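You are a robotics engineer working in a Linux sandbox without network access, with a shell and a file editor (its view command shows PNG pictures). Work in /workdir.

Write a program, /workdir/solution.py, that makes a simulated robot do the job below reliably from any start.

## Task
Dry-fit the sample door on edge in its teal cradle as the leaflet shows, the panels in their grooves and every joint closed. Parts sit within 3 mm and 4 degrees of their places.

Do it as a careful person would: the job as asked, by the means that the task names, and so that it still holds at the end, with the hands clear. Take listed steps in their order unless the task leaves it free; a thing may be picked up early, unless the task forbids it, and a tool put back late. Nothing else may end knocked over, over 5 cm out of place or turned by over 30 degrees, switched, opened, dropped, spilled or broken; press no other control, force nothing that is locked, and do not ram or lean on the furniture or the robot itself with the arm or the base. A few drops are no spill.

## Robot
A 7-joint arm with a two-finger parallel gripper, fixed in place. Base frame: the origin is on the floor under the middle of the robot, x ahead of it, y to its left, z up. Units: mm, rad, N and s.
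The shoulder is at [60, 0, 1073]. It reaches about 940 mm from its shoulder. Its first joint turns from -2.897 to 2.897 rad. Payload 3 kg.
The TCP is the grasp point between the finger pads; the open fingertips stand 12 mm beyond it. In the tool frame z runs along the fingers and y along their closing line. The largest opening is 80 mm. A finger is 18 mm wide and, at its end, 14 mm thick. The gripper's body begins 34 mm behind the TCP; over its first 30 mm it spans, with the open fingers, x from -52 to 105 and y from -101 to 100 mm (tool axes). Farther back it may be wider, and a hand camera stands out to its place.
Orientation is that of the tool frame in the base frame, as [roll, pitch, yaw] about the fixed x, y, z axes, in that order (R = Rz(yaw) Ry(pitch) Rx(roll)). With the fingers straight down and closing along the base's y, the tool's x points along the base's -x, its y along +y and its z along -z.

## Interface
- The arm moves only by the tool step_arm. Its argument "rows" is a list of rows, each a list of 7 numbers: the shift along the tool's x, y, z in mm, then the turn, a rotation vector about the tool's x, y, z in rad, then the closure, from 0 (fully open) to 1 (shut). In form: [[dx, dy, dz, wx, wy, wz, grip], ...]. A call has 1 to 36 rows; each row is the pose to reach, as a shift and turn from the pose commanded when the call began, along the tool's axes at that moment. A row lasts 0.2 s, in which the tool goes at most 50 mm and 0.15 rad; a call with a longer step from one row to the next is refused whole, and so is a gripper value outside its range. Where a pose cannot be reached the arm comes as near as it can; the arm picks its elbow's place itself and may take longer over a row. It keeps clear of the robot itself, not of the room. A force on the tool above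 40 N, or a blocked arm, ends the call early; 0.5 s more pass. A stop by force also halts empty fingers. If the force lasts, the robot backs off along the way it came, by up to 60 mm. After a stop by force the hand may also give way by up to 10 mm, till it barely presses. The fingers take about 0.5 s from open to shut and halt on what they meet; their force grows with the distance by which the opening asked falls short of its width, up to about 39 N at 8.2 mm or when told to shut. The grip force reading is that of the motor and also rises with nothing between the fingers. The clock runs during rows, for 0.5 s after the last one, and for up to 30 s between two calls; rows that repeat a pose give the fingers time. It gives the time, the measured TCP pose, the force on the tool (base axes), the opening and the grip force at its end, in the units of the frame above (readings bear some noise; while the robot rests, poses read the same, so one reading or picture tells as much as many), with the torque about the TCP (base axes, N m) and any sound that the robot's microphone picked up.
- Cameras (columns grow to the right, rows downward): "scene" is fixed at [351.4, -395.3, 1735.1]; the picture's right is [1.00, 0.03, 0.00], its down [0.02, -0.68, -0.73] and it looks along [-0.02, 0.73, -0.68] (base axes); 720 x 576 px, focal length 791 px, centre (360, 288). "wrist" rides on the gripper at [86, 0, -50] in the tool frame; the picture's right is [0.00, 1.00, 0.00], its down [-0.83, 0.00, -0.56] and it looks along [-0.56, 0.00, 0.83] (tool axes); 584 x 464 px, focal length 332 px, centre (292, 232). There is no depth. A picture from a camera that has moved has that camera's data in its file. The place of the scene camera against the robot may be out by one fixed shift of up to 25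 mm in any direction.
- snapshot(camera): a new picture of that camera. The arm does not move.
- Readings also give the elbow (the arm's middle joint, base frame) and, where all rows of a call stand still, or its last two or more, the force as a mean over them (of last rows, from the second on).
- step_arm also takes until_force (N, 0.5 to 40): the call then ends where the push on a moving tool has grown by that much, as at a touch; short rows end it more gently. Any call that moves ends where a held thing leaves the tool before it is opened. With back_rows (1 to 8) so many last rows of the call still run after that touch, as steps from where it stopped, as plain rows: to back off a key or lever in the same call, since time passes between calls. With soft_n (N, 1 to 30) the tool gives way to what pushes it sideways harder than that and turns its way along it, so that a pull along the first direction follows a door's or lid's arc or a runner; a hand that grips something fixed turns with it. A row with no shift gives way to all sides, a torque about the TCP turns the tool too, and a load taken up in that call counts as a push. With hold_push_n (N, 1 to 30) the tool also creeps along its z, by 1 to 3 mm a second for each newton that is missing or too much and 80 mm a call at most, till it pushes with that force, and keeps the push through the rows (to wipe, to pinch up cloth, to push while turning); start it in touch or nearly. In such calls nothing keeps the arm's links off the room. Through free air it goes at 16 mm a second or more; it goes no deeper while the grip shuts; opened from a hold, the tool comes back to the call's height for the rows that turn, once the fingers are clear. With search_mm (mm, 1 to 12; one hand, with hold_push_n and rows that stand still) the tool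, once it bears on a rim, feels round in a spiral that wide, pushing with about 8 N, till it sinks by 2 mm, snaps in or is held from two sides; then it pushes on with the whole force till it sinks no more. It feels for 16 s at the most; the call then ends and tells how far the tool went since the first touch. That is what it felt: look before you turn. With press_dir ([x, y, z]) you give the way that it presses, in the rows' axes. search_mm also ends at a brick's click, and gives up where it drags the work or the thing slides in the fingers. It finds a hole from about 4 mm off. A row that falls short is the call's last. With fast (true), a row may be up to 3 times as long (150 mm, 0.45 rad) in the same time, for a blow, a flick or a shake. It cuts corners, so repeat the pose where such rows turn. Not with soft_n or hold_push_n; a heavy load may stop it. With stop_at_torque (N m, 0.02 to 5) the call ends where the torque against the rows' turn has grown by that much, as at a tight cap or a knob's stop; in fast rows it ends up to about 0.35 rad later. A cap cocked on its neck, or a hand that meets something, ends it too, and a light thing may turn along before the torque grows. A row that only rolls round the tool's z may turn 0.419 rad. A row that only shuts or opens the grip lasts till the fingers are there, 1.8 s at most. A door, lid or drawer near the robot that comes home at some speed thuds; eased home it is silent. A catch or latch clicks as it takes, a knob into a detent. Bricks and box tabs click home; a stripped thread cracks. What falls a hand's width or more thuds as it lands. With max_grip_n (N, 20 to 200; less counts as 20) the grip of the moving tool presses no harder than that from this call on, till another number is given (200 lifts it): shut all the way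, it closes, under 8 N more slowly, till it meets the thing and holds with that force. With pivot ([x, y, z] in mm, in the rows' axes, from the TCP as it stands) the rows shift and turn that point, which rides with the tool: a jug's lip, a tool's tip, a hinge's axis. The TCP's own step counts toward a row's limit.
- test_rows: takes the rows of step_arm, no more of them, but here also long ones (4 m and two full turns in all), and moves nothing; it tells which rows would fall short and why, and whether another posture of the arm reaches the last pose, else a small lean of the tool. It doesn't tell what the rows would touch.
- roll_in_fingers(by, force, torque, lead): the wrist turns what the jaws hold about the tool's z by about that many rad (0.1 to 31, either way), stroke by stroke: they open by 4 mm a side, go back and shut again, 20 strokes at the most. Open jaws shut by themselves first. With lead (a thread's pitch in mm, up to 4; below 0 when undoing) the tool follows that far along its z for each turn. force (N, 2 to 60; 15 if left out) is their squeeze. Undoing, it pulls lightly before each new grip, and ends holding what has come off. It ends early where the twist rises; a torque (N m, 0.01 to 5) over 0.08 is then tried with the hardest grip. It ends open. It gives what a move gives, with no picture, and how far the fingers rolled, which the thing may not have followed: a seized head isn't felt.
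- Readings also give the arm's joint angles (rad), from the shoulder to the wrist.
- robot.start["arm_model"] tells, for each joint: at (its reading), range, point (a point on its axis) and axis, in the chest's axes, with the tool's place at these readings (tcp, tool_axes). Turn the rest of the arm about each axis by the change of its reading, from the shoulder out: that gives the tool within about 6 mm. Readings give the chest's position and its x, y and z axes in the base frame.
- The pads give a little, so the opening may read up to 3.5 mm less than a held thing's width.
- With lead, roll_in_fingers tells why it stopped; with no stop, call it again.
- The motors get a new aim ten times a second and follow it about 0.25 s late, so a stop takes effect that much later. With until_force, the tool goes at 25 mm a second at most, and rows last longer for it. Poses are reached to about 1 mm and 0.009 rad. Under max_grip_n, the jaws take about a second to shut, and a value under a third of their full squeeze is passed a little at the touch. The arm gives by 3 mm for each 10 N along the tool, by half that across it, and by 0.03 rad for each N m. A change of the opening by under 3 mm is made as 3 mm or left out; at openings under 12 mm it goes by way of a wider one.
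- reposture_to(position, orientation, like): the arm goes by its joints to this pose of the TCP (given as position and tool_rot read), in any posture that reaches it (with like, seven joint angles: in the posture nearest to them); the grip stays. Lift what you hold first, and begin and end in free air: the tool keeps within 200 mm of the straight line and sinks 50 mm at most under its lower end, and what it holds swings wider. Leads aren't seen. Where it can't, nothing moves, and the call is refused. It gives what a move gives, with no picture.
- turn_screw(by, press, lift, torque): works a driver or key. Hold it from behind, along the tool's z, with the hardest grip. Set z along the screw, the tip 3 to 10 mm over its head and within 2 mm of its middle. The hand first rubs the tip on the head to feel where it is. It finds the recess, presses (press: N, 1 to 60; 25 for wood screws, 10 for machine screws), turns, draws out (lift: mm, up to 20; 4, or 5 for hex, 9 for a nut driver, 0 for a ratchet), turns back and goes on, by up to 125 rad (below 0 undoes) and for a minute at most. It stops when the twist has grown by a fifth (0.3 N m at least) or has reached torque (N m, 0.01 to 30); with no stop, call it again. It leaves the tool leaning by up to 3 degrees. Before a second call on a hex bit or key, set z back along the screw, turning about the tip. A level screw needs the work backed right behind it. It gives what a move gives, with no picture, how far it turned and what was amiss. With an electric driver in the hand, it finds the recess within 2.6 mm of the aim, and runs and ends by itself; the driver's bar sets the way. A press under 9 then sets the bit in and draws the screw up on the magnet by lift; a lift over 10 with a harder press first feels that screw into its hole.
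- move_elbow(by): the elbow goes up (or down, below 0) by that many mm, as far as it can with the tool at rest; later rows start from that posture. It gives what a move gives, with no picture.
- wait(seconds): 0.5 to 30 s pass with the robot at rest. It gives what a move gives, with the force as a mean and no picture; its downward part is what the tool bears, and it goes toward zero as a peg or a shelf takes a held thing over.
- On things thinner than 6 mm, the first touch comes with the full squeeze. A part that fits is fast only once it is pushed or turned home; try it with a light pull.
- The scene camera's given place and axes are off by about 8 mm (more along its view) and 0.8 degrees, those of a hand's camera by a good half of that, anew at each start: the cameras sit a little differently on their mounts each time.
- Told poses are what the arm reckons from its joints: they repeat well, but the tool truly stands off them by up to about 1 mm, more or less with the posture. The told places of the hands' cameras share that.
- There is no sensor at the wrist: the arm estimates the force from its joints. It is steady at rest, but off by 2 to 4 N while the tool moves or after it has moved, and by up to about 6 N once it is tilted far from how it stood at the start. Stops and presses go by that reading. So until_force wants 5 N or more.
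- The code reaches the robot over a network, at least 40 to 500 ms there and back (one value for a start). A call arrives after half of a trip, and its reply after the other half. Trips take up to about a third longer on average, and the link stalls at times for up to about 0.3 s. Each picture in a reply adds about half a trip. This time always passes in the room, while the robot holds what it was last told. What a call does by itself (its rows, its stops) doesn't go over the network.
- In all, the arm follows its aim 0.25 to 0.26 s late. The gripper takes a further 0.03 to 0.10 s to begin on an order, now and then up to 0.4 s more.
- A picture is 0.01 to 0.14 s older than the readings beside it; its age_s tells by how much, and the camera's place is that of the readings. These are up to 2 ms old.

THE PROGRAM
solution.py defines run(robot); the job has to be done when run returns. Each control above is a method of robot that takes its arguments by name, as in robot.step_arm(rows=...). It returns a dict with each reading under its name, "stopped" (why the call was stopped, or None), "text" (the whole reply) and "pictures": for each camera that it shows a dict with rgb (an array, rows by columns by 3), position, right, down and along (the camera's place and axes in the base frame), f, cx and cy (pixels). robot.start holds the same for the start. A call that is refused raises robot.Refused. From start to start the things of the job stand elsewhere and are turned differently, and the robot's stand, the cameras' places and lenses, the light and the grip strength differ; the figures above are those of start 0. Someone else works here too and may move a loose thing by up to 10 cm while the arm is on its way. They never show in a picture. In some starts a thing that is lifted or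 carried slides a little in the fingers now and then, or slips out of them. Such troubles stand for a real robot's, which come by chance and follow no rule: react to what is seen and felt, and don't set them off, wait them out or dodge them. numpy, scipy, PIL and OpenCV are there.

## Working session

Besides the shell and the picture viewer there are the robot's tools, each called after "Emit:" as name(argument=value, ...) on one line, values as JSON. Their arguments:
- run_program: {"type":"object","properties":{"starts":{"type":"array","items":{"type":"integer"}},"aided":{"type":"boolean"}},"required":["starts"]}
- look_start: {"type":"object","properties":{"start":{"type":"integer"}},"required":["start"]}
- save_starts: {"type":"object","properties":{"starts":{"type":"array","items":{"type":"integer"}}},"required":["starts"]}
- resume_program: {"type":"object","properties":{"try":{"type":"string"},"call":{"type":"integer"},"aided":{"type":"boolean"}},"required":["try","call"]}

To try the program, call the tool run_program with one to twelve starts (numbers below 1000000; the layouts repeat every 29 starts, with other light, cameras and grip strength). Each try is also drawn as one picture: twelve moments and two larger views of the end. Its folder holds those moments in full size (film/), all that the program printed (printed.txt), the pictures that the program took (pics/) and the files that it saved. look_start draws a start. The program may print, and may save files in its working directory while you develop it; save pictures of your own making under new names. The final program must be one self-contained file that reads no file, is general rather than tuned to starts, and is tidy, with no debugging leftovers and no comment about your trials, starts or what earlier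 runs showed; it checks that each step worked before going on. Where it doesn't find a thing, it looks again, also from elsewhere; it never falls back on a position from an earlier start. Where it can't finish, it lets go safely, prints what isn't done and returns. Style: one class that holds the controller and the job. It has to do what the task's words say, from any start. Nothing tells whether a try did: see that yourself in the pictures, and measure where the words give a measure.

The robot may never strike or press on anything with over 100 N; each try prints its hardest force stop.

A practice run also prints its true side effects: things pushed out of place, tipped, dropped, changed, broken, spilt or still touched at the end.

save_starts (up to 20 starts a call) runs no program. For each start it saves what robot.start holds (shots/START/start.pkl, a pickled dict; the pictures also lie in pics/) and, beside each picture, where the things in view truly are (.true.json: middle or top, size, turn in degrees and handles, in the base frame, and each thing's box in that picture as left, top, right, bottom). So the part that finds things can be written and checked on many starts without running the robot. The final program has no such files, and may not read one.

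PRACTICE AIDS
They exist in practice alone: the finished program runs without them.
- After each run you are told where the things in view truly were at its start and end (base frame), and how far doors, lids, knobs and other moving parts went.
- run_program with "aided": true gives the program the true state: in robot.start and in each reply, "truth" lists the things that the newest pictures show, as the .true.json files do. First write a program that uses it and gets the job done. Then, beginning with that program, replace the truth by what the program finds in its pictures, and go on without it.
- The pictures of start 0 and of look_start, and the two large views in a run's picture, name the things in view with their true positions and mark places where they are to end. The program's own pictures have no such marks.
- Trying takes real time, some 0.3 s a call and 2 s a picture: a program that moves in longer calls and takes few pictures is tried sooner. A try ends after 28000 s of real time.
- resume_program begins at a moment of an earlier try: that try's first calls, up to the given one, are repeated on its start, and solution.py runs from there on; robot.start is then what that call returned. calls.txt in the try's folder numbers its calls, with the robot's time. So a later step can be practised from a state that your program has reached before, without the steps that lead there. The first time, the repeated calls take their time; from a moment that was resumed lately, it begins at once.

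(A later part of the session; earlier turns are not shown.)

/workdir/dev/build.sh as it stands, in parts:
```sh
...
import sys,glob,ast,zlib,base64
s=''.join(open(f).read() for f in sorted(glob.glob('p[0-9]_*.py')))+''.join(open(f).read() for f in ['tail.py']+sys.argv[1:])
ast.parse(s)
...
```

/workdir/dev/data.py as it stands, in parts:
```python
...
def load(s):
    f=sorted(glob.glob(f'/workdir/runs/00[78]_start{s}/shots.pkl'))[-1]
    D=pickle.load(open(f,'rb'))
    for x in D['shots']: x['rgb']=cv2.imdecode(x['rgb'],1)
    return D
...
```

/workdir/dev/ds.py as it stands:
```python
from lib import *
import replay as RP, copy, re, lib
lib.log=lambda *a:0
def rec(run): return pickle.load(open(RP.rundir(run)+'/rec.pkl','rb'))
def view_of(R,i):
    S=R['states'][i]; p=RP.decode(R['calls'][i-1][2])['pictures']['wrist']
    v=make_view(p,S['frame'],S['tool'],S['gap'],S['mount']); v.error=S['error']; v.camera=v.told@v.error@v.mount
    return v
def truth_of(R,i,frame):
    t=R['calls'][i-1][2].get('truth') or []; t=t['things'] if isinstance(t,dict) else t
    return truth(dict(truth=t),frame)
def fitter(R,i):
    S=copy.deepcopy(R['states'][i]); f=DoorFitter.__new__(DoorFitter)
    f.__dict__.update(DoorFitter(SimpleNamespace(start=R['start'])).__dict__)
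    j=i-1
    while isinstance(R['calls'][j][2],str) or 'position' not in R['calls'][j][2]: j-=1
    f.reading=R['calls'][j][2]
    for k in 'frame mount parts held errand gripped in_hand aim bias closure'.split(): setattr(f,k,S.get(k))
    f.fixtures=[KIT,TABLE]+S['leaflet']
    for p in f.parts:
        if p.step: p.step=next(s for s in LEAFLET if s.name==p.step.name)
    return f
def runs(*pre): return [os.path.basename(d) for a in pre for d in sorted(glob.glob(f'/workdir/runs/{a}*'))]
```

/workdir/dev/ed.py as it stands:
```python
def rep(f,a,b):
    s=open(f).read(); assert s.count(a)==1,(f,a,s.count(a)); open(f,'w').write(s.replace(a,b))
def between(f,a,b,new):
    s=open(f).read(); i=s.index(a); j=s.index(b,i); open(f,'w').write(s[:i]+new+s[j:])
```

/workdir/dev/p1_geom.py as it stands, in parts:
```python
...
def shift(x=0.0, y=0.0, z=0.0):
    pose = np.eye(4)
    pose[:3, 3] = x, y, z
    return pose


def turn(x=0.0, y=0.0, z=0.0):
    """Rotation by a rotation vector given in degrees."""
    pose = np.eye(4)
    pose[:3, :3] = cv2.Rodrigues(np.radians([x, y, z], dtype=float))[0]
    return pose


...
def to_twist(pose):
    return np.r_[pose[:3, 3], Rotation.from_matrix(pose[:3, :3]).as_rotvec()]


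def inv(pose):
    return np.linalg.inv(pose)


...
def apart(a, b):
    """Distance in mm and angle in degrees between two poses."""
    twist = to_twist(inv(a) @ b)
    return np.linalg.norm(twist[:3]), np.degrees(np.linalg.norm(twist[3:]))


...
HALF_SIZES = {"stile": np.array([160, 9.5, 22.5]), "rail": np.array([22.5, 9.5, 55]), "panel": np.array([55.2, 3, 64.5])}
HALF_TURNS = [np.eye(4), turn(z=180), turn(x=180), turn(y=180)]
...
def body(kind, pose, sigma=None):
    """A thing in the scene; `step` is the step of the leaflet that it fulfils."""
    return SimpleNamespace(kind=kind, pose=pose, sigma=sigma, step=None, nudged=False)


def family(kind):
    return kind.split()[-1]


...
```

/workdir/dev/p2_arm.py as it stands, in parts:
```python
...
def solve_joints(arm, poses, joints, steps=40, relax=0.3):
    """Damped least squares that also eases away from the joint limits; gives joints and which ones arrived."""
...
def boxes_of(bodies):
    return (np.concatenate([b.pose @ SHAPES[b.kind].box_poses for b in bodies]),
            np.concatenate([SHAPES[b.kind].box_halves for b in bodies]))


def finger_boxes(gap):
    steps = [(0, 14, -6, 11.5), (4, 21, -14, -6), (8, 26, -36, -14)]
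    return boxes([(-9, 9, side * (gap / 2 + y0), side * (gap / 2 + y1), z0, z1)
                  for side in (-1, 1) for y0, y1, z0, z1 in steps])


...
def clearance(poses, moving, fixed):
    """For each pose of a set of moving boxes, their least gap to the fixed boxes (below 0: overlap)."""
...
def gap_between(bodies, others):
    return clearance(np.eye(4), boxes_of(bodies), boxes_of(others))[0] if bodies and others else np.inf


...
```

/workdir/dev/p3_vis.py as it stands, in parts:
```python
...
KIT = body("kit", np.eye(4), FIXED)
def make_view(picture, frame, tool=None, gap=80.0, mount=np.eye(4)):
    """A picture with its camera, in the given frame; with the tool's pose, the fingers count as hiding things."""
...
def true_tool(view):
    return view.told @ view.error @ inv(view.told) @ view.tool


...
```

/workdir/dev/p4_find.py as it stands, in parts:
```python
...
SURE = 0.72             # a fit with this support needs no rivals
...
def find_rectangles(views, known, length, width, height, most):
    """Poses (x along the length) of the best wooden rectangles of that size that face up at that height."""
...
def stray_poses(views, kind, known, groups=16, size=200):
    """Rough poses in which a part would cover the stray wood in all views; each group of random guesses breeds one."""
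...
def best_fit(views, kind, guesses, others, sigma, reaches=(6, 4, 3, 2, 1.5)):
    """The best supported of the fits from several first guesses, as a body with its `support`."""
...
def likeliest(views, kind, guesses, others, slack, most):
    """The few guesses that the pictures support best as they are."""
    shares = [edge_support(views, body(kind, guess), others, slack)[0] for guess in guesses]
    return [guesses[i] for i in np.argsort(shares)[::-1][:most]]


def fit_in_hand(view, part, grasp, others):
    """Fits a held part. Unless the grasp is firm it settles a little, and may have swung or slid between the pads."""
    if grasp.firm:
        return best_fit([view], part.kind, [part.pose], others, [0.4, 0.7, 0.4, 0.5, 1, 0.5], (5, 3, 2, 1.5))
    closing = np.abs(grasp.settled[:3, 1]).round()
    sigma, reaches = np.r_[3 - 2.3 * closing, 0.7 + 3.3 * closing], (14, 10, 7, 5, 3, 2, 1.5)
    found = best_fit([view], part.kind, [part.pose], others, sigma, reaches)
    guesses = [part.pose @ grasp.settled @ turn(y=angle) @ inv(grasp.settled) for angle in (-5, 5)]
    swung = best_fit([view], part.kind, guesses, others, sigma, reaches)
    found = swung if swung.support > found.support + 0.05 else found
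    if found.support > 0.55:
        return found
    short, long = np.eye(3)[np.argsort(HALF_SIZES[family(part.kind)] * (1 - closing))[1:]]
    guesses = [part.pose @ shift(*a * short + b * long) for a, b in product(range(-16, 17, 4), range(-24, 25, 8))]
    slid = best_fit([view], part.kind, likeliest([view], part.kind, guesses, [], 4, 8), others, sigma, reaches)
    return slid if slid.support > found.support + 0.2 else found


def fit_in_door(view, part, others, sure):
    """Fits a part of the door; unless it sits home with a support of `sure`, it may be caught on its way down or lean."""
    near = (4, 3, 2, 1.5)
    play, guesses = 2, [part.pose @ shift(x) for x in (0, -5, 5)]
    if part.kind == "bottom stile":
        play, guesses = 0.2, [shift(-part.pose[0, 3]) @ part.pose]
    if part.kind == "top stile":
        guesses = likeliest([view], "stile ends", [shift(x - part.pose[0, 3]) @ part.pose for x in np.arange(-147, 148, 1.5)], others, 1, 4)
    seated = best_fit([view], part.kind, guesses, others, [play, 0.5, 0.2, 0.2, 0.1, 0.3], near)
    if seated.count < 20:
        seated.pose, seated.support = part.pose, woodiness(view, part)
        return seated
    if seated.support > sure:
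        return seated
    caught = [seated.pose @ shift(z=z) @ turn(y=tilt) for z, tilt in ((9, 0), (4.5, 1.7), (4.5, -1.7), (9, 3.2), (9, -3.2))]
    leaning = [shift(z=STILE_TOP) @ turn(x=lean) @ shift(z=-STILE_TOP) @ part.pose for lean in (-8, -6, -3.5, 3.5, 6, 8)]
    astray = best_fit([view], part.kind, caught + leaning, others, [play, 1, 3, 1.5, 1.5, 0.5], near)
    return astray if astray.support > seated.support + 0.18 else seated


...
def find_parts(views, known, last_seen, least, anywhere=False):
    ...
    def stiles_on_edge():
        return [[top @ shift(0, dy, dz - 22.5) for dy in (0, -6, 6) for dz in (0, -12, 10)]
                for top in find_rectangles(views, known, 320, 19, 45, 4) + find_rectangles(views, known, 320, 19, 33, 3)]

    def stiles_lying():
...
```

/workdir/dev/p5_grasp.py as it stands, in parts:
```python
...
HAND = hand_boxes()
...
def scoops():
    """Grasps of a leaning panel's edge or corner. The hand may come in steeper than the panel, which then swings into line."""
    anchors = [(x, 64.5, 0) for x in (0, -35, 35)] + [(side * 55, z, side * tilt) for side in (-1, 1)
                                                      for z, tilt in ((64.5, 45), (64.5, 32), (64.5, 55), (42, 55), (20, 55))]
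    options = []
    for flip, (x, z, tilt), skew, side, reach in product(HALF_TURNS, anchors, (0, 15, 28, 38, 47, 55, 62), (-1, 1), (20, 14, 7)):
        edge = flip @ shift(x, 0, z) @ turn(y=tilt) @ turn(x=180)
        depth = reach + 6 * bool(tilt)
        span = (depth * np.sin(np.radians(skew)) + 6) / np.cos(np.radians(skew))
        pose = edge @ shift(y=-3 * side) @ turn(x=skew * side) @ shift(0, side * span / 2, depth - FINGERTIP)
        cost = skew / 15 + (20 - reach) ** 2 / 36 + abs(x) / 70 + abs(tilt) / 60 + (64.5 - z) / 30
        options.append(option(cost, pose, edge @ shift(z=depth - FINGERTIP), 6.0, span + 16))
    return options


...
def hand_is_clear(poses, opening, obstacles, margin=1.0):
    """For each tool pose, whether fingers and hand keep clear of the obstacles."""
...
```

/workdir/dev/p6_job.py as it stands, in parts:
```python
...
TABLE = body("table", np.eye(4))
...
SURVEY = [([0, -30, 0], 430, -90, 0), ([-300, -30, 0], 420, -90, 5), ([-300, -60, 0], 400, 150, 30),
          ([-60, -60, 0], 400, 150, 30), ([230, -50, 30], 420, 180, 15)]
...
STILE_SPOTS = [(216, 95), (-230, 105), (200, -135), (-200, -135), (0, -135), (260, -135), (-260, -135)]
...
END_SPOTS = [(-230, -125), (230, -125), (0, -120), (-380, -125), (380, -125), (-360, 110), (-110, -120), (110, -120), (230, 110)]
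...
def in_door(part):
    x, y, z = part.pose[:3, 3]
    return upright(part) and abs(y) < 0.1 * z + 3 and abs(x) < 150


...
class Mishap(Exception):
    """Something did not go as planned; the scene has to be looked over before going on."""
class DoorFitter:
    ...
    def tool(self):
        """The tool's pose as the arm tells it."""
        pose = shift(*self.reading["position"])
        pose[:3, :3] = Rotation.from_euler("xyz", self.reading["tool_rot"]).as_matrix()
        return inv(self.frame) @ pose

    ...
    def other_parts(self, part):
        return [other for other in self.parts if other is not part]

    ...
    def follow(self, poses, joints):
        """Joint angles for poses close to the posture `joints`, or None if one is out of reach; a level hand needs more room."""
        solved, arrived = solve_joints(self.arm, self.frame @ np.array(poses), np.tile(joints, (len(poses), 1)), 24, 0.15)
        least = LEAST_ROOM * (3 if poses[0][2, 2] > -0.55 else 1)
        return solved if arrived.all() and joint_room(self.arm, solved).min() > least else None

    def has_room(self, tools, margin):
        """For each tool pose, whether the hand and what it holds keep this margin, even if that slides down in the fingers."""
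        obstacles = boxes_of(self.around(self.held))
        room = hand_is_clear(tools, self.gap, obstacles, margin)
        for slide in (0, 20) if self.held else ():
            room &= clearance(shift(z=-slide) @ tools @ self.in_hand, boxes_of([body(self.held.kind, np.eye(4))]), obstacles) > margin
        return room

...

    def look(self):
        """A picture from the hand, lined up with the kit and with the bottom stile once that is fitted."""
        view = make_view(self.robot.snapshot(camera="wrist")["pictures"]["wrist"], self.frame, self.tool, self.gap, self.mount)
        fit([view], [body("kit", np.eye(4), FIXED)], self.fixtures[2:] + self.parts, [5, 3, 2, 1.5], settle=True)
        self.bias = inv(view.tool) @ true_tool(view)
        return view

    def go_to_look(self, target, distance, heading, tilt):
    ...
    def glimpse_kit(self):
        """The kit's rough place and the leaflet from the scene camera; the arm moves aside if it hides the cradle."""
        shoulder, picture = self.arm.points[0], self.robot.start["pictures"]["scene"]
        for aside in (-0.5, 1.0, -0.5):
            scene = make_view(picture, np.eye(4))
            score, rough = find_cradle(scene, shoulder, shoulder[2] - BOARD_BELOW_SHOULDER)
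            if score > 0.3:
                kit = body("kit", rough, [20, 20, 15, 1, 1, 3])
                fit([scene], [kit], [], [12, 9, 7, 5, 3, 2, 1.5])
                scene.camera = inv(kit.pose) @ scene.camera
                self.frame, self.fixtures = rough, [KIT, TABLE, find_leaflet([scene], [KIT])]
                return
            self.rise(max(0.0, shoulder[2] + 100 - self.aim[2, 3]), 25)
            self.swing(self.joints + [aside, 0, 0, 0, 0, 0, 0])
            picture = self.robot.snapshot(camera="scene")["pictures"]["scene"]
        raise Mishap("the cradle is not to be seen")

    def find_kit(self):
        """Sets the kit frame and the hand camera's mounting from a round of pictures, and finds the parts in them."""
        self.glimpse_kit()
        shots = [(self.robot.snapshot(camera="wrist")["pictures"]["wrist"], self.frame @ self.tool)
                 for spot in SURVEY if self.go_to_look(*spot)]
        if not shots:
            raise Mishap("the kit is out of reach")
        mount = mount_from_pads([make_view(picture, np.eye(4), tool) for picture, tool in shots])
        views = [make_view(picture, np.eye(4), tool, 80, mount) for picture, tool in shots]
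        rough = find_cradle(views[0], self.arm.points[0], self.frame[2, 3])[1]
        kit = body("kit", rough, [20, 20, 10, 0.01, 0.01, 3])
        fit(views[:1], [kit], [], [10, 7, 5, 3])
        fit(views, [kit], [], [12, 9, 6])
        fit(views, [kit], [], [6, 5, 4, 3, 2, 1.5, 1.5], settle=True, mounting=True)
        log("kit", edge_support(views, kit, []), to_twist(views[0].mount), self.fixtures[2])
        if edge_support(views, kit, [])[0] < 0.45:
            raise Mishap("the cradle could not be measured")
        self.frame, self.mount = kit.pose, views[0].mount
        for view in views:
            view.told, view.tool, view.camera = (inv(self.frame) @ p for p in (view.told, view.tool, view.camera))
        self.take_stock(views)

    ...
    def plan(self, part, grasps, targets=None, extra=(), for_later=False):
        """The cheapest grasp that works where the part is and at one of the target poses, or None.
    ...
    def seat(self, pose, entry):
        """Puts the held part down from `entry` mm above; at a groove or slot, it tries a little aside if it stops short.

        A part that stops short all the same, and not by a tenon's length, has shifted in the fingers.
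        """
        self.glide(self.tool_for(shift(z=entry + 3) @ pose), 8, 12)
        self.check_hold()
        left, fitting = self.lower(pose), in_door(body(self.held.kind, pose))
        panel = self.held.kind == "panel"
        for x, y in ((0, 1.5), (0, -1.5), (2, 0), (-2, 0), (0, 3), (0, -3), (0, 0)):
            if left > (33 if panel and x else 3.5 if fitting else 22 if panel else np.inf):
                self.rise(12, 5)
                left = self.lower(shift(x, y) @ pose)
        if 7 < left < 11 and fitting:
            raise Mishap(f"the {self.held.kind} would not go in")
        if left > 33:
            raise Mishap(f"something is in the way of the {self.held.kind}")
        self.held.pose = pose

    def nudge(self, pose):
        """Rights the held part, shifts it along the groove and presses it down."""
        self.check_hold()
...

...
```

```bash
cd /workdir; p(){ echo "== $1 $2"; grep -n "^$2 lower" runs/$1/log.txt | cut -d: -f1 | while read n; do sed -n "$((n-6)),$((n+4))p" runs/$1/log.txt | cut -c1-140; done; }; p 022_start118 121; p 022_start118 145; p 025_start156 128; p 028_start189 364; echo; grep -n "^15[0-9] \|^16[0-9] " runs/025_start148/log.txt | cut -c1-140; echo;  grep -n "^18[0-9] \|^19[0-9] \|^20[0-9] " runs/027_start173/log.txt | cut -c1-140
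```

```text
== 022_start118 121
102 pick mid rail 2.3 72 [-328 78 9.4] [0 -6.5 15 -58.1 58.1 75.7] [0 -118 9.5] 0
106 hover mid rail 0.79 [-0.52 -0.49 -0.23 -0.08 0.11 -0.38] [-328.5 77.8 9.9]
110 gap 44.4 42.3 [-0.7 -0.9 -0.8]
111 lifted 44.4 [-1.1 0.2 -2]
117 hold mid rail 0.69 [20 -0.11 -17.4 -0.08 0.11 -0.17] [1.2 -141.7 62.9]
119 hold mid rail 0.48 [-1 -0.06 18.5 -0.02 3.7 0.05] [0.03 -93.3 0.04]
121 lower [0.34 0.16 -6.7] [-1 -0.8 -0.9] False
127 inspect end rail 0.71 [-137.3 -0.1 110] 0.02 True
127 inspect panel 0.79 [-69.1 -0.19 109.4] 0.04 True
127 inspect bottom stile 0.79 [0.01 0.19 32.5] 0.05 True
127 STEP mid rail
== 022_start118 145
127 pick mid rail 0.83 72 [0 -118 9.5] [0 -6.5 -40 -35.2 -35.2 -84.9] [55 0 110] 0
130 hover mid rail 0.56 [0.69 -0.41 1.4 0.17 -0.11 -0.05] [0.69 -116.6 9.9]
134 gap 45 42.3 [-1.4 -3 -1.5]
135 lifted 45 [-0.8 -2.9 -1.8]
141 hold mid rail 0.69 [-2.3 -0.12 -3.2 0.03 0.37 0.08] [54.8 1 165]
143 hold mid rail 0.8 [1.4 -0.05 -0.38 0.15 -0.1 0.14] [54.5 0.53 123.6]
145 lower [-0.17 0.33 -6.3] [-0.6 2 2.5] False
151 inspect mid rail 0.71 [54.5 -0.2 109.9] 0.02 False
151 inspect end rail 0.69 [-137.4 -0.07 110] 0.03 True
151 inspect panel 0.81 [-69 -0.24 109.4] 0.05 True
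151 inspect bottom stile 0.71 [0 0.17 32.6] 0.03 True
== 025_start156 128
109 pick mid rail 2.2 72 [-339.3 -147.1 9.8] [0 -9 40 -97.5 97.5 45.5] [55 0 110] 0
113 hover mid rail 0.82 [0.14 -0.15 0.06 -0.15 -0.08 -0.74] [-339.2 -147 9.9]
117 gap 44.7 22.2 [0.4 -0.5 -0.3]
118 lifted 44.7 [0.4 0.8 -2.4]
124 hold mid rail 0.86 [0.68 -0.08 0.8 0.18 -4 -0.1] [55 3 160.7]
126 hold mid rail 0.61 [4.6 0.26 5.1 0.18 -3.6 -0.19] [55.3 0.16 122.5]
128 lower [-0.65 0.02 -5.2] [1.5 1.8 3.5] False
136 inspect end rail 0.63 [-137.8 0.3 110] 0.04 True
136 inspect mid rail 0.79 [54.7 0.04 110] 0.03 False
136 inspect panel 0.8 [-69.5 0.14 109.6] 0.03 True
136 inspect bottom stile 0.81 [-0.04 0.25 32.5] 0.06 True
== 028_start189 364
344 pick top stile 3.4 41 [230 -125 160] [0 0 9.5 -0 -156 -0] [200 -135 22.5] 0
349 hover top stile 0.8 [-0 -0.08 -5.8 -0.17 0.4 0.03] [226 -120.9 160]
353 gap 18.9 23.8 [-3.4 -1.4 1.8]
354 lifted 18.9 [-4.2 -2.4 -0.4]
360 hold top stile 0.6 [-0.13 -0.63 -0.32 -0.17 1.5 0.08] [200.8 -134.3 61.5]
362 hold top stile 0.69 [-0.08 -0.28 -0.27 -0.07 1.1 0.01] [200 -134.9 30.9]
364 lower [0.09 0.13 -5.8] [2 -2.3 3.5] False
366 STEP top stile
366 pick top stile 0 41 [200 -135 22.5] [0 0 4.5 180 0 0] [0 0 187.5] 0
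371 hover top stile 0.83 [1 0.1 -0.34 0.05 -0.26 -0.16] [199 -135.1 22.2]
375 gap 18.9 23.5 [1.3 -2.2 0]

68:151 gap 44.7 27.8 [1.8 -0.9 2.5]
69:152 lifted 44.7 [0.8 0.3 -0.9]
70:157 hold end rail 0.82 [0.01 -0.13 -0.21 0.01 -0.15 0.02] [-0.48 -118.2 50.4]
71:159 hold end rail 0.87 [8 0.14 0.03 -0.01 -0.05 0.11] [0.12 -109.7 17.9]
72:161 lower [-0.32 0.44 1] [1.2 -1.2 0.4] True
73:167 inspect end rail 0.62 [-137.9 0.09 110] 0.05 True
74:167 inspect mid rail 0.79 [0.3 -0.1 110] 0.01 True
75:167 inspect panel 0.71 [-68.9 -0.09 109.4] 0.02 True
76:167 inspect bottom stile 0.77 [-0 0.07 32.5] 0.06 True
77:167 STEP right end rail
78:167 pick end rail 2.3 72 [0 -118 9.5] [0 -6.5 -40 -42.9 -42.9 -82.4] [137.5 0 110] 0

80:181 gap 45 25.2 [1.2 -3.1 -0.6]
81:182 lifted 44.2 [2.2 -3.8 -1.3]
82:188 hold end rail 0.69 [-8.1 0.11 10.8 0.03 0.41 -0.04] [137.4 -13.4 194.1]
83:190 hold end rail 0.67 [-8.7 0.17 10.3 0.05 0.6 0.02] [136.9 0.27 162.5]
84:192 lower [0.03 0.42 0.31] [-3 3 -1.2] True
85:198 inspect mid rail 0.54 [-0 -0.06 110] 0.01 True
86:198 inspect end rail 0.42 [-138 -0.1 110] 0.01 True
87:198 inspect end rail 0.62 [137.4 -0.26 109.9] 0.03 True
88:198 inspect panel 0.56 [-69.3 -0.23 109.4] 0.05 True
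89:198 inspect bottom stile 0.55 [-0 -0.07 32.5] 0.03 True
90:198 STEP right panel
91:198 pick panel 0 28 [311.2 -59.5 63.7] [0 0 40.5 180 0 0] [68.8 0 109.5] 0
92:200 hover panel 0.66 [-1.1 -0.68 0.05 -0.45 -0.11 -0.15] [310.1 -60.1 63.7]
93:204 gap 6 24.6 [-1.6 -1.7 -1.3]
94:205 lifted 6 [0.2 -1.8 -0.7]
```

```bash
cd /workdir/dev; cat > /tmp/h6.py <<'P'
import sys; sys.path.insert(0,'/workdir/dev')
from ds import *
import time
H=pickle.load(open('cache/holds2.pkl','rb')); res=[]; t0=time.time(); n=0
for k,h in enumerate(H):
    v=copy.copy(h['view']); v.image=cv2.imdecode(v.image,1).astype(np.float32); grasp=h['grasp']; others=h['others']
    part=body(h['kind'],true_tool(v)@h['gripped'])
    f=fit_in_hand(v,part,grasp,others)
    cx,_,cz=inv(grasp.settled)[:3,3]
    if abs(cx)<10 or f.support>SURE: continue
    n+=1
    closing = np.abs(grasp.settled[:3, 1]).round()
    sigma, reaches = np.r_[3 - 2.3 * closing, 0.7 + 3.3 * closing], (14, 10, 7, 5, 3, 2, 1.5)
    short, long = np.eye(3)[np.argsort(HALF_SIZES[family(part.kind)] * (1 - closing))[1:]]
    swung=lambda angle: part.pose @ grasp.settled @ turn(y=angle) @ inv(grasp.settled)
    slides = [shift(*a * short + b * long) for a, b in product(range(-16, 17, 4), range(-24, 25, 8))]
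    guesses=[swung(-np.sign(cx)*a)@s for a in (10,18,26,34) for s in slides]
    g=best_fit([v],part.kind,likeliest([v],part.kind,guesses,[],4,8),others,sigma,reaches)
    d=lambda x:(to_twist(inv(grasp.settled)@inv(part.pose)@x.pose@grasp.settled)*[1,1,1,57,57,57]).round(1)[[0,2,4]]
    if g.support>0.55 and max(apart(f.pose,g.pose))>1.5: print(k,h['run'],h['i'],h['kind'],round(cx),round(cz),'%.2f'%f.support,f.count,d(f),'%.2f'%g.support,g.count,d(g),flush=True)
print(n,time.time()-t0)
P
timeout 570 python /tmp/h6.py
```

```text
12 025_start149 158 end rail 22 20 0.65 66 [4.  2.2 0.5] 0.77 85 [ 9.2  4.4 -1.1]
13 025_start149 160 end rail 22 20 0.66 66 [4.3 2.1 0.4] 0.74 85 [ 9.   4.4 -0.5]
134 027_start173 69 end rail 28 29 0.72 98 [-0.1  0.5  0.3] 0.64 140 [ -6.7   2.5 -25.4]
135 027_start173 71 end rail 28 29 0.71 98 [-0.1  0.6  0.1] 0.63 140 [ -6.6   2.4 -25.4]
140 027_start173 188 end rail 26 31 0.49 91 [-4.3  3.5 -2.4] 0.67 92 [-7.5 10.6 -0.2]
141 027_start173 190 end rail 26 31 0.49 99 [-2.   1.6  0.2] 0.64 92 [-7.6 10.  -0.7]
152 027_start175 180 end rail 16 2 0.54 116 [ 0.8  0.7 -0. ] 0.57 127 [  8.2  -7.2 -24.7]
153 027_start175 182 end rail 16 2 0.54 117 [ 0.8 -0.1 -0.1] 0.58 44 [-22.    6.3 -20.2]
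183 027_start178 160 end rail 21 23 0.66 66 [ 2.   1.  -0.1] 0.72 79 [ 6.5  3.4 -0.6]
236 028_start185 67 end rail 25 31 0.72 70 [1.8 1.1 0.4] 0.55 66 [ 0.2 -0.8  0.1]
237 028_start185 69 end rail 25 31 0.71 68 [1.5 0.8 0.3] 0.55 66 [-0.1 -1.1 -0.1]
243 028_start185 311 top stile -44 21 0.51 59 [-0.1 -0.6 -0.6] 0.63 31 [-14.1  -4.2  24.9]
257 028_start187 97 end rail 15 4 0.59 93 [ 0.1 -0.4 -0.3] 0.56 100 [ -2.8 -13.  -23.1]
262 028_start187 214 end rail 15 4 0.60 93 [-0.2 -0.  -0.3] 0.60 113 [-11.6   8.  -22.7]
263 028_start187 216 end rail 15 4 0.61 93 [-0.3 -0.1 -0.2] 0.61 115 [ 8.9 -2.5 -8.3]
292 028_start190 69 end rail 12 29 0.71 58 [ 1.  -0.   0.3] 0.58 60 [ 3.7  1.7 -2.7]
303 029_start191 141 mid rail 25 31 0.66 68 [ 3.2  1.3 -0.6] 0.59 65 [ 0.7 -2.1 -1.4]
308 029_start192 115 mid rail 26 31 0.61 55 [-11.8   0.    1. ] 0.80 77 [-10.9  11.6 -24.7]
309 029_start192 117 mid rail 26 31 0.59 63 [-1.2 -2.6  1.5] 0.82 76 [-10.8  11.8 -24.7]
315 029_start192 296 end rail 16 2 0.51 99 [-0.6  0.  -0.1] 0.61 59 [  5.4  13.1 -22.3]
328 029_start194 89 end rail -46 -16 0.66 65 [-2.9  3.  -2.2] 0.61 68 [-5.8  5.2  2.3]
380 029_start200 135 mid rail 25 31 0.65 78 [0.5 1.1 0. ] 0.67 63 [-1.5 -1.  -0.2]
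385 029_start201 69 end rail 17 26 0.71 60 [-0.9  0.3  1.2] 0.55 60 [ 1.1  0.7 -1. ]
396 029_start202 163 end rail 30 7 0.68 100 [-0.2 -0.1 -0.2] 0.59 127 [-0.5  1.3 -3.2]
65 50.39087915420532
```

```bash
cd /workdir/dev; mkdir -p bak5; cp p[1-6]_*.py bak5/; cat ed.py; python - <<'P'
from ed import *
between('p4_find.py','def fit_in_hand(','def fit_in_door(','''def fit_in_hand(view, part, grasp, others):
    """Fits a held part. Unless the grasp is firm it settles a little, and may have slid or drooped between the pads."""
    if grasp.firm:
        return best_fit([view], part.kind, [part.pose], others, [0.4, 0.7, 0.4, 0.5, 1, 0.5], (5, 3, 2, 1.5))
    closing, overhang = np.abs(grasp.settled[:3, 1]).round(), inv(grasp.settled)[0, 3]
    sigma, reaches = np.r_[3 - 2.3 * closing, 0.7 + 3.3 * closing], (14, 10, 7, 5, 3, 2, 1.5)
    short, long = np.eye(3)[np.argsort(HALF_SIZES[family(part.kind)] * (1 - closing))[1:]]
    slides = [shift(*a * short + b * long) for a, b in product(range(-16, 17, 4), range(-24, 25, 8))]

    def search(swings, shifts):
        guesses = [part.pose @ grasp.settled @ turn(y=swing) @ inv(grasp.settled) @ slide
                   for swing, slide in product(swings, shifts)]
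        return best_fit([view], part.kind, likeliest([view], part.kind, guesses, [], 4, 8), others, sigma, reaches)

    def better(rival, lead, least=0.0):
        return rival if rival.support > max(found.support + lead, least) else found

    found = search([0], [np.eye(4)])
    found = better(search([-5, 5], [np.eye(4)]), 0.05)
    if found.support < 0.55:
        found = better(search([0], slides), 0.2)
    if found.support < SURE and abs(overhang) > 10:
        found = better(search(-np.sign(overhang) * np.array([10, 18, 26, 34]), slides), 0.05, SURE)
    return found


''')
rep('p6_job.py','''        if 7 < left < 11 and fitting:
            raise Mishap(f"the {self.held.kind} would not go in")
''','''        if fitting and 7 < left < 11:
            raise Mishap(f"the {self.held.kind} would not go in")
        if fitting and left < -6:
            raise Mishap(f"the {self.held.kind} missed the groove")
''')
P
grep -n "def fit_in_hand" -A32 p4_find.py | tail -12
cat > /tmp/h7.py <<'P'
import sys; sys.path.insert(0,'/workdir/dev')
from ds import *
s=open('bak5/p4_find.py').read(); s=s[s.index('def fit_in_hand('):s.index('def fit_in_door(')].replace('def fit_in_hand','def old'); exec(s)
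H=pickle.load(open('cache/holds2.pkl','rb'))
for k,h in enumerate(H):
    v=copy.copy(h['view']); v.image=cv2.imdecode(v.image,1).astype(np.float32); grasp=h['grasp']; others=h['others']
    part=body(h['kind'],true_tool(v)@h['gripped'])
    f=old(v,part,grasp,others); g=fit_in_hand(v,part,grasp,others)
    d=lambda x:(to_twist(inv(grasp.settled)@inv(part.pose)@x.pose@grasp.settled)*[1,1,1,57,57,57]).round(1)[[0,2,4]]
    if max(apart(f.pose,g.pose))>0.05: print(k,h['run'],h['i'],h['kind'],'%.2f'%f.support,f.count,d(f),'%.2f'%g.support,g.count,d(g),flush=True)
P
timeout 560 python /tmp/h7.py
```

```text
def rep(f,a,b):
    s=open(f).read(); assert s.count(a)==1,(f,a,s.count(a)); open(f,'w').write(s.replace(a,b))
def between(f,a,b,new):
    s=open(f).read(); i=s.index(a); j=s.index(b,i); open(f,'w').write(s[:i]+new+s[j:])
148-    if found.support < SURE and abs(overhang) > 10:
149-        found = better(search(-np.sign(overhang) * np.array([10, 18, 26, 34]), slides), 0.05, SURE)
150-    return found
151-
152-
153-def fit_in_door(view, part, others, sure):
154-    """Fits a part of the door; unless it sits home with a support of `sure`, it may be caught on its way down or lean."""
155-    near = (4, 3, 2, 1.5)
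156-    play, guesses = 2, [part.pose @ shift(x) for x in (0, -5, 5)]
157-    if part.kind == "bottom stile":
158-        play, guesses = 0.2, [shift(-part.pose[0, 3]) @ part.pose]
159-    if part.kind == "top stile":
12 025_start149 158 end rail 0.65 66 [4.  2.2 0.5] 0.77 85 [ 9.2  4.4 -1.1]
13 025_start149 160 end rail 0.66 66 [4.3 2.1 0.4] 0.74 85 [ 9.   4.4 -0.5]
183 027_start178 160 end rail 0.66 66 [ 2.   1.  -0.1] 0.72 79 [ 6.5  3.4 -0.6]
308 029_start192 115 mid rail 0.61 55 [-11.8   0.    1. ] 0.80 77 [-10.9  11.6 -24.7]
309 029_start192 117 mid rail 0.59 63 [-1.2 -2.6  1.5] 0.82 76 [-10.8  11.8 -24.7]
```

```bash
cd /workdir/dev; cat > final.sh <<'E'
#!/bin/bash
cd /workdir/dev; python - "${1:-../solution.py}" <<'P'
import sys,glob,ast,re
s=''.join(open(f).read() for f in sorted(glob.glob('p[0-9]_*.py')))
s=re.sub(r'(?m)^ +log\(.*\)\n','',s)
s=re.sub(r'\n+(# -{60,} )',r'\n\n\n\1',s).rstrip()+'\n'
ast.parse(s); open(sys.argv[1],'w').write(s); print(s.count('\n'),'lines')
P
E
chmod +x final.sh; ./final.sh /tmp/clean.py; python - <<'P'
import ast,re,builtins,collections
s=open('/tmp/clean.py').read(); t=ast.parse(s)
print([ (i+1,len(l)) for i,l in enumerate(s.split('\n')) if len(l)>125])
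defs=[n.name for n in ast.walk(t) if isinstance(n,(ast.FunctionDef,ast.ClassDef))]+[x.id for n in t.body if isinstance(n,ast.Assign) for x in n.targets if isinstance(x,ast.Name)]+[a.asname or a.name for n in t.body if isinstance(n,(ast.Import,ast.ImportFrom)) for a in n.names]
print('unused',[d for d in defs if len(re.findall(r'\b'+re.escape(d)+r'\b',s))<2])
for f in ast.walk(t):
    if isinstance(f,ast.FunctionDef):
        st={n.id for n in ast.walk(f) if isinstance(n,ast.Name) and isinstance(n.ctx,ast.Store)}|{a.arg for a in f.args.args}
        ld={n.id for n in ast.walk(f) if isinstance(n,ast.Name) and isinstance(n.ctx,ast.Load)}
        u=st-ld-{'_','self'}
        if u: print(f.name,u)
print(re.findall(r'.*(?:[^.]log\(|open\(|truth|debug|trial|start \d|pickle).*',s))
keys=re.findall(r'^    "([a-z ]+)": ',s,re.M); print([k for k in keys if s.count('"'+k+'"')<2])
P
python -m pyflakes /tmp/clean.py 2>&1 | head -3; awk 'length>125{print NR": "$0}' /tmp/clean.py
```

```text
1708 lines
[(676, 140), (743, 128), (786, 132), (872, 128), (891, 133), (910, 127), (912, 126), (914, 129), (993, 129), (1151, 129), (1157, 127), (1161, 134), (1255, 127), (1408, 127), (1521, 135), (1527, 127), (1528, 128), (1576, 127), (1586, 131), (1647, 128)]
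unused ['run', '__init__']
[]
[]
python3.13: No module named pyflakes
676:         guesses = likeliest([view], "stile ends", [shift(x - part.pose[0, 3]) @ part.pose for x in np.arange(-147, 148, 1.5)], others, 1, 4)
743:             pairs = [[shade(view, stile, others, range(-140, 141, 20), ys, [z]) for ys in ((-7, 7), (-1, 1))] for view in views]
786:         return [[top @ shift(z=dz - 9.5) @ turn(x=90 * side + roll) for side in (-1, 1) for dz, roll in ((0, 0), (6, 15), (6, -15))]
872:         cost = (x / 21) ** 2 + abs(roll) / 4 + abs(tilt) / 8 + (depths[0] - depth) / 12 + (depth < 8) / 2 + 4 * (abs(roll) > 10)
891:             poses = [frame @ shift(0, depth - high, place) @ turn(z=r) @ turn(x=lean) @ turn(z=-90) @ turn(x=180) for r in (roll, 0)]
910:     """Grasps of a leaning panel's edge or corner. The hand may come in steeper than the panel, which then swings into line."""
912:                                                       for z, tilt in ((64.5, 45), (64.5, 32), (64.5, 55), (42, 55), (20, 55))]
914:     for flip, (x, z, tilt), skew, side, reach in product(HALF_TURNS, anchors, (0, 15, 28, 38, 47, 55, 62), (-1, 1), (20, 14, 7)):
993: END_SPOTS = [(-230, -125), (230, -125), (0, -120), (-380, -125), (380, -125), (-360, 110), (-110, -120), (110, -120), (230, 110)]
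1151:         """Joint angles for poses close to the posture `joints`, or None if one is out of reach; a level hand needs more room."""
1157:         """For each tool pose, whether the hand and what it holds keep this margin, even if that slides down in the fingers."""
1161:             room &= clearance(shift(z=-slide) @ tools @ self.in_hand, boxes_of([body(self.held.kind, np.eye(4))]), obstacles) > margin
1255:         view = make_view(self.robot.snapshot(camera="wrist")["pictures"]["wrist"], self.frame, self.tool, self.gap, self.mount)
1408:             sigma, guesses = np.r_[3 - 1.5 * vertical, 2 + vertical], [shift(*d * tool[:3, 1]) @ part.pose for d in (0, -7, 7)]
1521:         spots = [shift(x, y, 160) @ turn(z=yaw) @ turn(y=end) for (x, y), yaw, end in product(END_SPOTS, range(0, 360, 45), (90, -90))]
1527:         spots = [shift(x - step.pose[0, 3]) @ step.pose for x in (55 if step.kind == "mid rail" else step.pose[0, 3], 55, -55)]
1528:         standing = [TABLE] + [part for part in self.parts if in_door(part) and part.kind != "bottom stile" and part is not rail]
1576:         plans = list(islice(filter(None, (self.plan(part, [hold]) for hold in sorted(holds, key=lambda hold: hold.cost))), 16))
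1586:                 if hand_is_clear(tools, plan.grasp.opening, obstacles).all() and self.follow(tools, plan.start.joints) is not None:
1647:         """Brings an upright part to its place from above, if it can be gripped; one that is nearly there first gets a nudge."""
```

```bash
cd /workdir/dev; awk 'length>120 && length<=125 && !/^ +log\(/{print FILENAME":"FNR": "$0}' p[1-6]_*.py
```

```text
p1_geom.py:158: HALF_SIZES = {"stile": np.array([160, 9.5, 22.5]), "rail": np.array([22.5, 9.5, 55]), "panel": np.array([55.2, 3, 64.5])}
p4_find.py:75:     """Per pixel 1 for wood on the board that no known body accounts for, -1 where no part is, 0 where that can't be told."""
p4_find.py:154:     """Fits a part of the door; unless it sits home with a support of `sure`, it may be caught on its way down or lean."""
p4_find.py:167:     caught = [seated.pose @ shift(z=z) @ turn(y=tilt) for z, tilt in ((9, 0), (4.5, 1.7), (4.5, -1.7), (9, 3.2), (9, -3.2))]
p4_find.py:168:     leaning = [shift(z=STILE_TOP) @ turn(x=lean) @ shift(z=-STILE_TOP) @ part.pose for lean in (-8, -6, -3.5, 3.5, 6, 8)]
p4_find.py:188:     """For both sides of a rail, how much its tenons' corners differ from their middles: they are cut away at a groove."""
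p4_find.py:223:     """Turns each stile's groove, which shows as a dark line, the right way; if it points up, that is the bottom stile."""
p4_find.py:245:     return all(gap_between([thing], [other]) > (-6 if other is KIT else -4 if other.kind == thing.kind == "panel" else -12)
p4_find.py:267:                 for top in find_rectangles(views, known, 320, 19, 45, 4) + find_rectangles(views, known, 320, 19, 33, 3)]
p4_find.py:287:         guesses = [pose @ change for pose in stray_poses(views, kind, known + found) for change in (np.eye(4), *changes)]
p4_find.py:303:         for kind, *turns in [("top stile", 0, shift(20), shift(-20)), ("panel", 1, turn(y=90)), ("rail", 2, turn(z=90))]:
p4_find.py:312:     """Fits the parts again now that it is known what hides them; a stile's place along its length shows only at its ends."""
p4_find.py:316:             guesses = likeliest(views, "stile ends", [part.pose @ shift(x) for x in np.arange(-30, 31, 1.5)], others, 1, 1)
p5_grasp.py:89:     """Ways to put both fingertips on the upper side of a rail or stile; wide apart and in the middle they steer it best."""
p5_grasp.py:108:             yield np.array([middle @ shift(along * max(t - 1, 0), across * min(t, 1)) @ turn(z=yaw * min(t, 1)) @ inv(middle)
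p5_grasp.py:115:     near = np.linalg.norm(obstacles[0][:, :3, 3] - poses[:, :3, 3].mean(0), axis=1) - np.linalg.norm(obstacles[1], axis=1)
p5_grasp.py:120:     return (clearance(poses, finger_boxes(opening), obstacles) > margin) & (clearance(poses, HAND, obstacles) > margin + 3)
p6_job.py:175:         solved, arrived = solve_joints(self.arm, self.frame @ np.array(poses), np.tile(joints, (len(poses), 1)), 24, 0.15)
p6_job.py:196:         return (tools[:, 2, 3].min() > tools[[0, -1], 2, 3].min() - 30 and self.has_room(inv(self.frame) @ tools, 20).all()
p6_job.py:368:         """Measures the door's parts from the front, forgetting those that have gone; tells whether all were as thought."""
p6_job.py:476:         """Lines the held part up over a pose and lowers it till it bears on something; gives the height that is left."""
p6_job.py:484:         """Puts the held part down from `entry` mm above; at a groove or slot, it tries a little aside if it stops short.
p6_job.py:548:         spots = [shift(x, y, 22.5) @ turn(z=yaw + 180 * (stile.pose[0, 0] < 0)) for yaw in (0, 180) for x, y in STILE_SPOTS]
p6_job.py:645:         """Makes one of these parts easier to grip, by moving it or what is in its way; tells whether that could be done."""
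```

```bash
cd /workdir/dev; python - <<'P'
from ed import *
f='p1_geom.py'
rep(f,'''HALF_SIZES = {"stile": np.array([160, 9.5, 22.5]), "rail": np.array([22.5, 9.5, 55]), "panel": np.array([55.2, 3, 64.5])}''',
'''HALF_SIZES = {"stile": np.array([160, 9.5, 22.5]), "rail": np.array([22.5, 9.5, 55]),
              "panel": np.array([55.2, 3, 64.5])}''')
f='p4_find.py'
rep(f,'''"""Per pixel 1 for wood on the board that no known body accounts for, -1 where no part is, 0 where that can't be told."""''',
'''"""Per pixel 1 for wood on the board that no known body accounts for, -1 where no part is, 0 where in doubt."""''')
rep(f,'''"""Fits a part of the door; unless it sits home with a support of `sure`, it may be caught on its way down or lean."""''',
'''"""Fits a part of the door; unless it sits home with a support of `sure`, it may be caught half way or lean."""''')
rep(f,'''        guesses = likeliest([view], "stile ends", [shift(x - part.pose[0, 3]) @ part.pose for x in np.arange(-147, 148, 1.5)], others, 1, 4)
''','''        along = [shift(x - part.pose[0, 3]) @ part.pose for x in np.arange(-147, 148, 1.5)]
        guesses = likeliest([view], "stile ends", along, others, 1, 4)
''')
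rep(f,'''@ turn(y=tilt) for z, tilt in ((9, 0), (4.5''','''@ turn(y=tilt)
              for z, tilt in ((9, 0), (4.5''')
rep(f,'''@ part.pose for lean in (-8,''','''@ part.pose
               for lean in (-8,''')
rep(f,'''"""For both sides of a rail, how much its tenons' corners differ from their middles: they are cut away at a groove."""''',
'''"""For both sides of a rail, how much its tenons' corners differ from their middles: a groove cuts them away."""''')
rep(f,'''"""Turns each stile's groove, which shows as a dark line, the right way; if it points up, that is the bottom stile."""''',
'''"""Turns each stile's groove, which shows as a dark line, the right way; the bottom stile's points up."""''')
rep(f,'''for ys in ((-7, 7), (-1, 1))] for view in views]''','''for ys in ((-7, 7), (-1, 1))]
                     for view in views]''')
rep(f,'''    return all(gap_between([thing], [other]) > (-6 if other is KIT else -4 if other.kind == thing.kind == "panel" else -12)
               for other in others)
''','''    overlaps = [6 if other is KIT else 4 if other.kind == thing.kind == "panel" else 12 for other in others]
    return all(gap_between([thing], [other]) > -overlap for other, overlap in zip(others, overlaps))
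''')
rep(f,'''        return [[top @ shift(0, dy, dz - 22.5) for dy in (0, -6, 6) for dz in (0, -12, 10)]
                for top in find_rectangles(views, known, 320, 19, 45, 4) + find_rectangles(views, known, 320, 19, 33, 3)]
''','''        tops = find_rectangles(views, known, 320, 19, 45, 4) + find_rectangles(views, known, 320, 19, 33, 3)
        return [[top @ shift(0, dy, dz - 22.5) for dy in (0, -6, 6) for dz in (0, -12, 10)] for top in tops]
''')
rep(f,'''        return [[top @ shift(z=dz - 9.5) @ turn(x=90 * side + roll) for side in (-1, 1) for dz, roll in ((0, 0), (6, 15), (6, -15))]
''','''        poses = [(0, 0), (6, 15), (6, -15)]
        return [[top @ shift(z=dz - 9.5) @ turn(x=90 * side + roll) for side in (-1, 1) for dz, roll in poses]
''')
rep(f,'''        guesses = [pose @ change for pose in stray_poses(views, kind, known + found) for change in (np.eye(4), *changes)]
''','''        poses = stray_poses(views, kind, known + found)
        guesses = [pose @ change for pose in poses for change in (np.eye(4), *changes)]
''')
rep(f,'''shift(-20)), ("panel", 1, turn(y=90)), ("rail", 2, turn(z=90))]:''','''shift(-20)), ("panel", 1, turn(y=90)),
                             ("rail", 2, turn(z=90))]:''')
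rep(f,'''"""Fits the parts again now that it is known what hides them; a stile's place along its length shows only at its ends."""''',
'''"""Fits the parts again, knowing what hides them; a stile's place along its length shows only at its ends."""''')
rep(f,'''            guesses = likeliest(views, "stile ends", [part.pose @ shift(x) for x in np.arange(-30, 31, 1.5)], others, 1, 1)
''','''            along = [part.pose @ shift(x) for x in np.arange(-30, 31, 1.5)]
            guesses = likeliest(views, "stile ends", along, others, 1, 1)
''')
f='p5_grasp.py'
rep(f,'''        cost = (x / 21) ** 2 + abs(roll) / 4 + abs(tilt) / 8 + (depths[0] - depth) / 12 + (depth < 8) / 2 + 4 * (abs(roll) > 10)
''','''        cost = ((x / 21) ** 2 + abs(roll) / 4 + abs(tilt) / 8 + (depths[0] - depth) / 12
                + (depth < 8) / 2 + 4 * (abs(roll) > 10))
''')
rep(f,'''@ turn(z=-90) @ turn(x=180) for r in (roll, 0)]''','''@ turn(z=-90) @ turn(x=180)
                     for r in (roll, 0)]''')
rep(f,'''"""Grasps of a leaning panel's edge or corner. The hand may come in steeper than the panel, which then swings into line."""''',
'''"""Grasps of a leaning panel's edge or corner. If the hand comes in steeper, the panel swings into line."""''')
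between(f,'''    anchors = [(x, 64.5, 0)''','''        edge = flip''','''    corners = ((64.5, 45), (64.5, 32), (64.5, 55), (42, 55), (20, 55))
    anchors = [(x, 64.5, 0) for x in (0, -35, 35)]
    anchors += [(side * 55, z, side * tilt) for side in (-1, 1) for z, tilt in corners]
    skews, options = (0, 15, 28, 38, 47, 55, 62), []
    for flip, (x, z, tilt), skew, side, reach in product(HALF_TURNS, anchors, skews, (-1, 1), (20, 14, 7)):
''')
rep(f,'''"""Ways to put both fingertips on the upper side of a rail or stile; wide apart and in the middle they steer it best."""''',
'''"""Ways to put both fingertips on top of a rail or stile; wide apart and in the middle they steer it best."""''')
rep(f,'''@ turn(z=yaw * min(t, 1)) @ inv(middle)
                            for t in''','''@ turn(z=yaw * min(t, 1))
                            @ inv(middle) for t in''')
rep(f,'''    near = np.linalg.norm(obstacles[0][:, :3, 3] - poses[:, :3, 3].mean(0), axis=1) - np.linalg.norm(obstacles[1], axis=1)
    near = near < 250 + np.linalg.norm(np.ptp(poses[:, :3, 3], axis=0))
''','''    distances = np.linalg.norm(obstacles[0][:, :3, 3] - poses[:, :3, 3].mean(0), axis=1)
    near = distances - np.linalg.norm(obstacles[1], axis=1) < 250 + np.linalg.norm(np.ptp(poses[:, :3, 3], axis=0))
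''')
rep(f,'''    return (clearance(poses, finger_boxes(opening), obstacles) > margin) & (clearance(poses, HAND, obstacles) > margin + 3)
''','''    fingers, hand = (clearance(poses, moving, obstacles) for moving in (finger_boxes(opening), HAND))
    return (fingers > margin) & (hand > margin + 3)
''')
f='p6_job.py'
rep(f,'''(-360, 110), (-110, -120), (110''','''(-360, 110),
             (-110, -120), (110''')
rep(f,'''"""Joint angles for poses close to the posture `joints`, or None if one is out of reach; a level hand needs more room."""
        solved, arrived = solve_joints(self.arm, self.frame @ np.array(poses), np.tile(joints, (len(poses), 1)), 24, 0.15)
''','''"""Joint angles near `joints` for these poses, or None if one is out of reach; a level hand needs more room."""
        seeds = np.tile(joints, (len(poses), 1))
        solved, arrived = solve_joints(self.arm, self.frame @ np.array(poses), seeds, 24, 0.15)
''')
rep(f,'''"""For each tool pose, whether the hand and what it holds keep this margin, even if that slides down in the fingers."""''',
'''"""For each tool pose, whether the hand and what it holds keep this margin, even if that has slid down."""''')
rep(f,'''            room &= clearance(shift(z=-slide) @ tools @ self.in_hand, boxes_of([body(self.held.kind, np.eye(4))]), obstacles) > margin
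''','''            load = boxes_of([body(self.held.kind, np.eye(4))])
            room &= clearance(shift(z=-slide) @ tools @ self.in_hand, load, obstacles) > margin
''')
rep(f,'''.min() - 30 and self.has_room(inv(self.frame) @ tools, 20).all()''','''.min() - 30
                and self.has_room(inv(self.frame) @ tools, 20).all()''')
rep(f,'''        view = make_view(self.robot.snapshot(camera="wrist")["pictures"]["wrist"], self.frame, self.tool, self.gap, self.mount)
''','''        view = make_view(self.picture("wrist"), self.frame, self.tool, self.gap, self.mount)
''')
rep(f,'''    def look(self):
''','''    def picture(self, camera):
        return self.robot.snapshot(camera=camera)["pictures"][camera]

    def look(self):
''')
rep(f,'''self.robot.snapshot(camera="scene")["pictures"]["scene"]''','''self.picture("scene")''')
rep(f,'''        shots = [(self.robot.snapshot(camera="wrist")["pictures"]["wrist"], self.frame @ self.tool)
                 for spot in SURVEY if self.go_to_look(*spot)]''','''        shots = [(self.picture("wrist"), self.frame @ self.tool) for spot in SURVEY if self.go_to_look(*spot)]''')
rep(f,'''"""Measures the door's parts from the front, forgetting those that have gone; tells whether all were as thought."""''',
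'''"""Measures the door's parts from the front and forgets those that are gone; tells if all were as thought."""''')
rep(f,'''            sigma, guesses = np.r_[3 - 1.5 * vertical, 2 + vertical], [shift(*d * tool[:3, 1]) @ part.pose for d in (0, -7, 7)]
''','''            sigma = np.r_[3 - 1.5 * vertical, 2 + vertical]
            guesses = [shift(*d * tool[:3, 1]) @ part.pose for d in (0, -7, 7)]
''')
rep(f,'''"""Lines the held part up over a pose and lowers it till it bears on something; gives the height that is left."""''',
'''"""Lines the held part up over a pose and lowers it till it bears on something; gives the height left."""''')
rep(f,'''"""Puts the held part down from `entry` mm above; at a groove or slot, it tries a little aside if it stops short.''',
'''"""Puts the held part down from `entry` mm above; if it stops short at a groove or slot, tries a little aside.''')
rep(f,'''(stile.pose[0, 0] < 0)) for yaw in (0, 180) for x, y in STILE_SPOTS]''','''(stile.pose[0, 0] < 0))
                 for yaw in (0, 180) for x, y in STILE_SPOTS]''')
rep(f,'''@ turn(y=end) for (x, y), yaw, end in product(END_SPOTS''','''@ turn(y=end)
                 for (x, y), yaw, end in product(END_SPOTS''')
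rep(f,'''        spots = [shift(x - step.pose[0, 3]) @ step.pose for x in (55 if step.kind == "mid rail" else step.pose[0, 3], 55, -55)]
        standing = [TABLE] + [part for part in self.parts if in_door(part) and part.kind != "bottom stile" and part is not rail]
''','''        home = step.pose[0, 3]
        spots = [shift(x - home) @ step.pose for x in (55 if step.kind == "mid rail" else home, 55, -55)]
        standing = [TABLE] + [part for part in self.other_parts(rail) if in_door(part) and part.kind != "bottom stile"]
''')
rep(f,'''        plans = list(islice(filter(None, (self.plan(part, [hold]) for hold in sorted(holds, key=lambda hold: hold.cost))), 16))
''','''        holds = sorted(holds, key=lambda hold: hold.cost)
        plans = list(islice(filter(None, (self.plan(part, [hold]) for hold in holds)), 16))
''')
rep(f,'''                if hand_is_clear(tools, plan.grasp.opening, obstacles).all() and self.follow(tools, plan.start.joints) is not None:
''','''                clear = hand_is_clear(tools, plan.grasp.opening, obstacles).all()
                if clear and self.follow(tools, plan.start.joints) is not None:
''')
rep(f,'''"""Makes one of these parts easier to grip, by moving it or what is in its way; tells whether that could be done."""''',
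'''"""Makes one of these parts easier to grip, by moving it or what is in its way; tells whether it could."""''')
rep(f,'''"""Brings an upright part to its place from above, if it can be gripped; one that is nearly there first gets a nudge."""''',
'''"""Brings an upright part to its place, if it can be gripped; one that is nearly there first gets a nudge."""''')
P
./final.sh /tmp/clean.py; awk 'length>120{print NR": "$0}' /tmp/clean.py; head -30 kinsim.py
```

```text
1733 lines
from lib import *
import copy
LY=pickle.load(open('cache/layouts.pkl','rb'))
OUT=[]
def log(*a):
    if a[0] in('pick','drag','MISHAP'): OUT.append(f"{a[0]}:{a[1] if a[0]=='MISHAP' else a[1][:3]}"+(f'{a[2]:.1f}' if a[0]=='pick' else f'{(a[3]-a[2]).round()}{a[4][1]:.0f}w{a[7]:.0f}' if a[0]=='drag' else ''))
    if a[0]=='END': OUT.append(str(a[1]))
import lib; lib.log=log; lib.print=lambda *a,**k:0
class Sim(DoorFitter):
    def __init__(s,lay):
        kit,B,L,arm,q0=copy.deepcopy(LY[lay])
        s.arm=arm; s.frame=kit; s.q=q0; s.T=forward(arm,q0[None])[0][0]; s.aim=s.T; s.bias=np.eye(4); s.closure=0; s.g=80
        s.fixtures=[KIT,TABLE,L]; s.parts=B; s.go_to=None; s.held=None; s.misses=[]; s.reading={'stopped':None,'grip_force':0,'force':0}; s.n=0
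    tool=property(lambda s:inv(s.frame)@s.T); joints=property(lambda s:s.q); gap=property(lambda s:s.g)
    def find_kit(s): s.go_to_look(*SURVEY[-1])
    def survey(s): pass
    def look(s): return None
    def hover(s,plan):
        s.set_fingers(80); s.travel(shift(*HOVER*plan.start.way)@plan.part.pose@plan.grasp.pose,plan.start.joints); s.misses.append(np.eye(4)); s.set_fingers(plan.grasp.opening)
    def check_hold(s): return True
    def inspect(s):
        s.g=80; s.go_to_look(*FRONT)
        for p in s.parts: p.step=next((t for t in LEAFLET if in_place(p,t)),None)
        return True
    def note(s):
        s.aim=s.T
        if s.held: s.held.pose=s.tool@s.in_hand
    def glide(s,goal,pace=25,touch=None):
        q=s.q[None]
        T0=s.T; tw=to_twist(inv(T0)@s.frame@goal)
```

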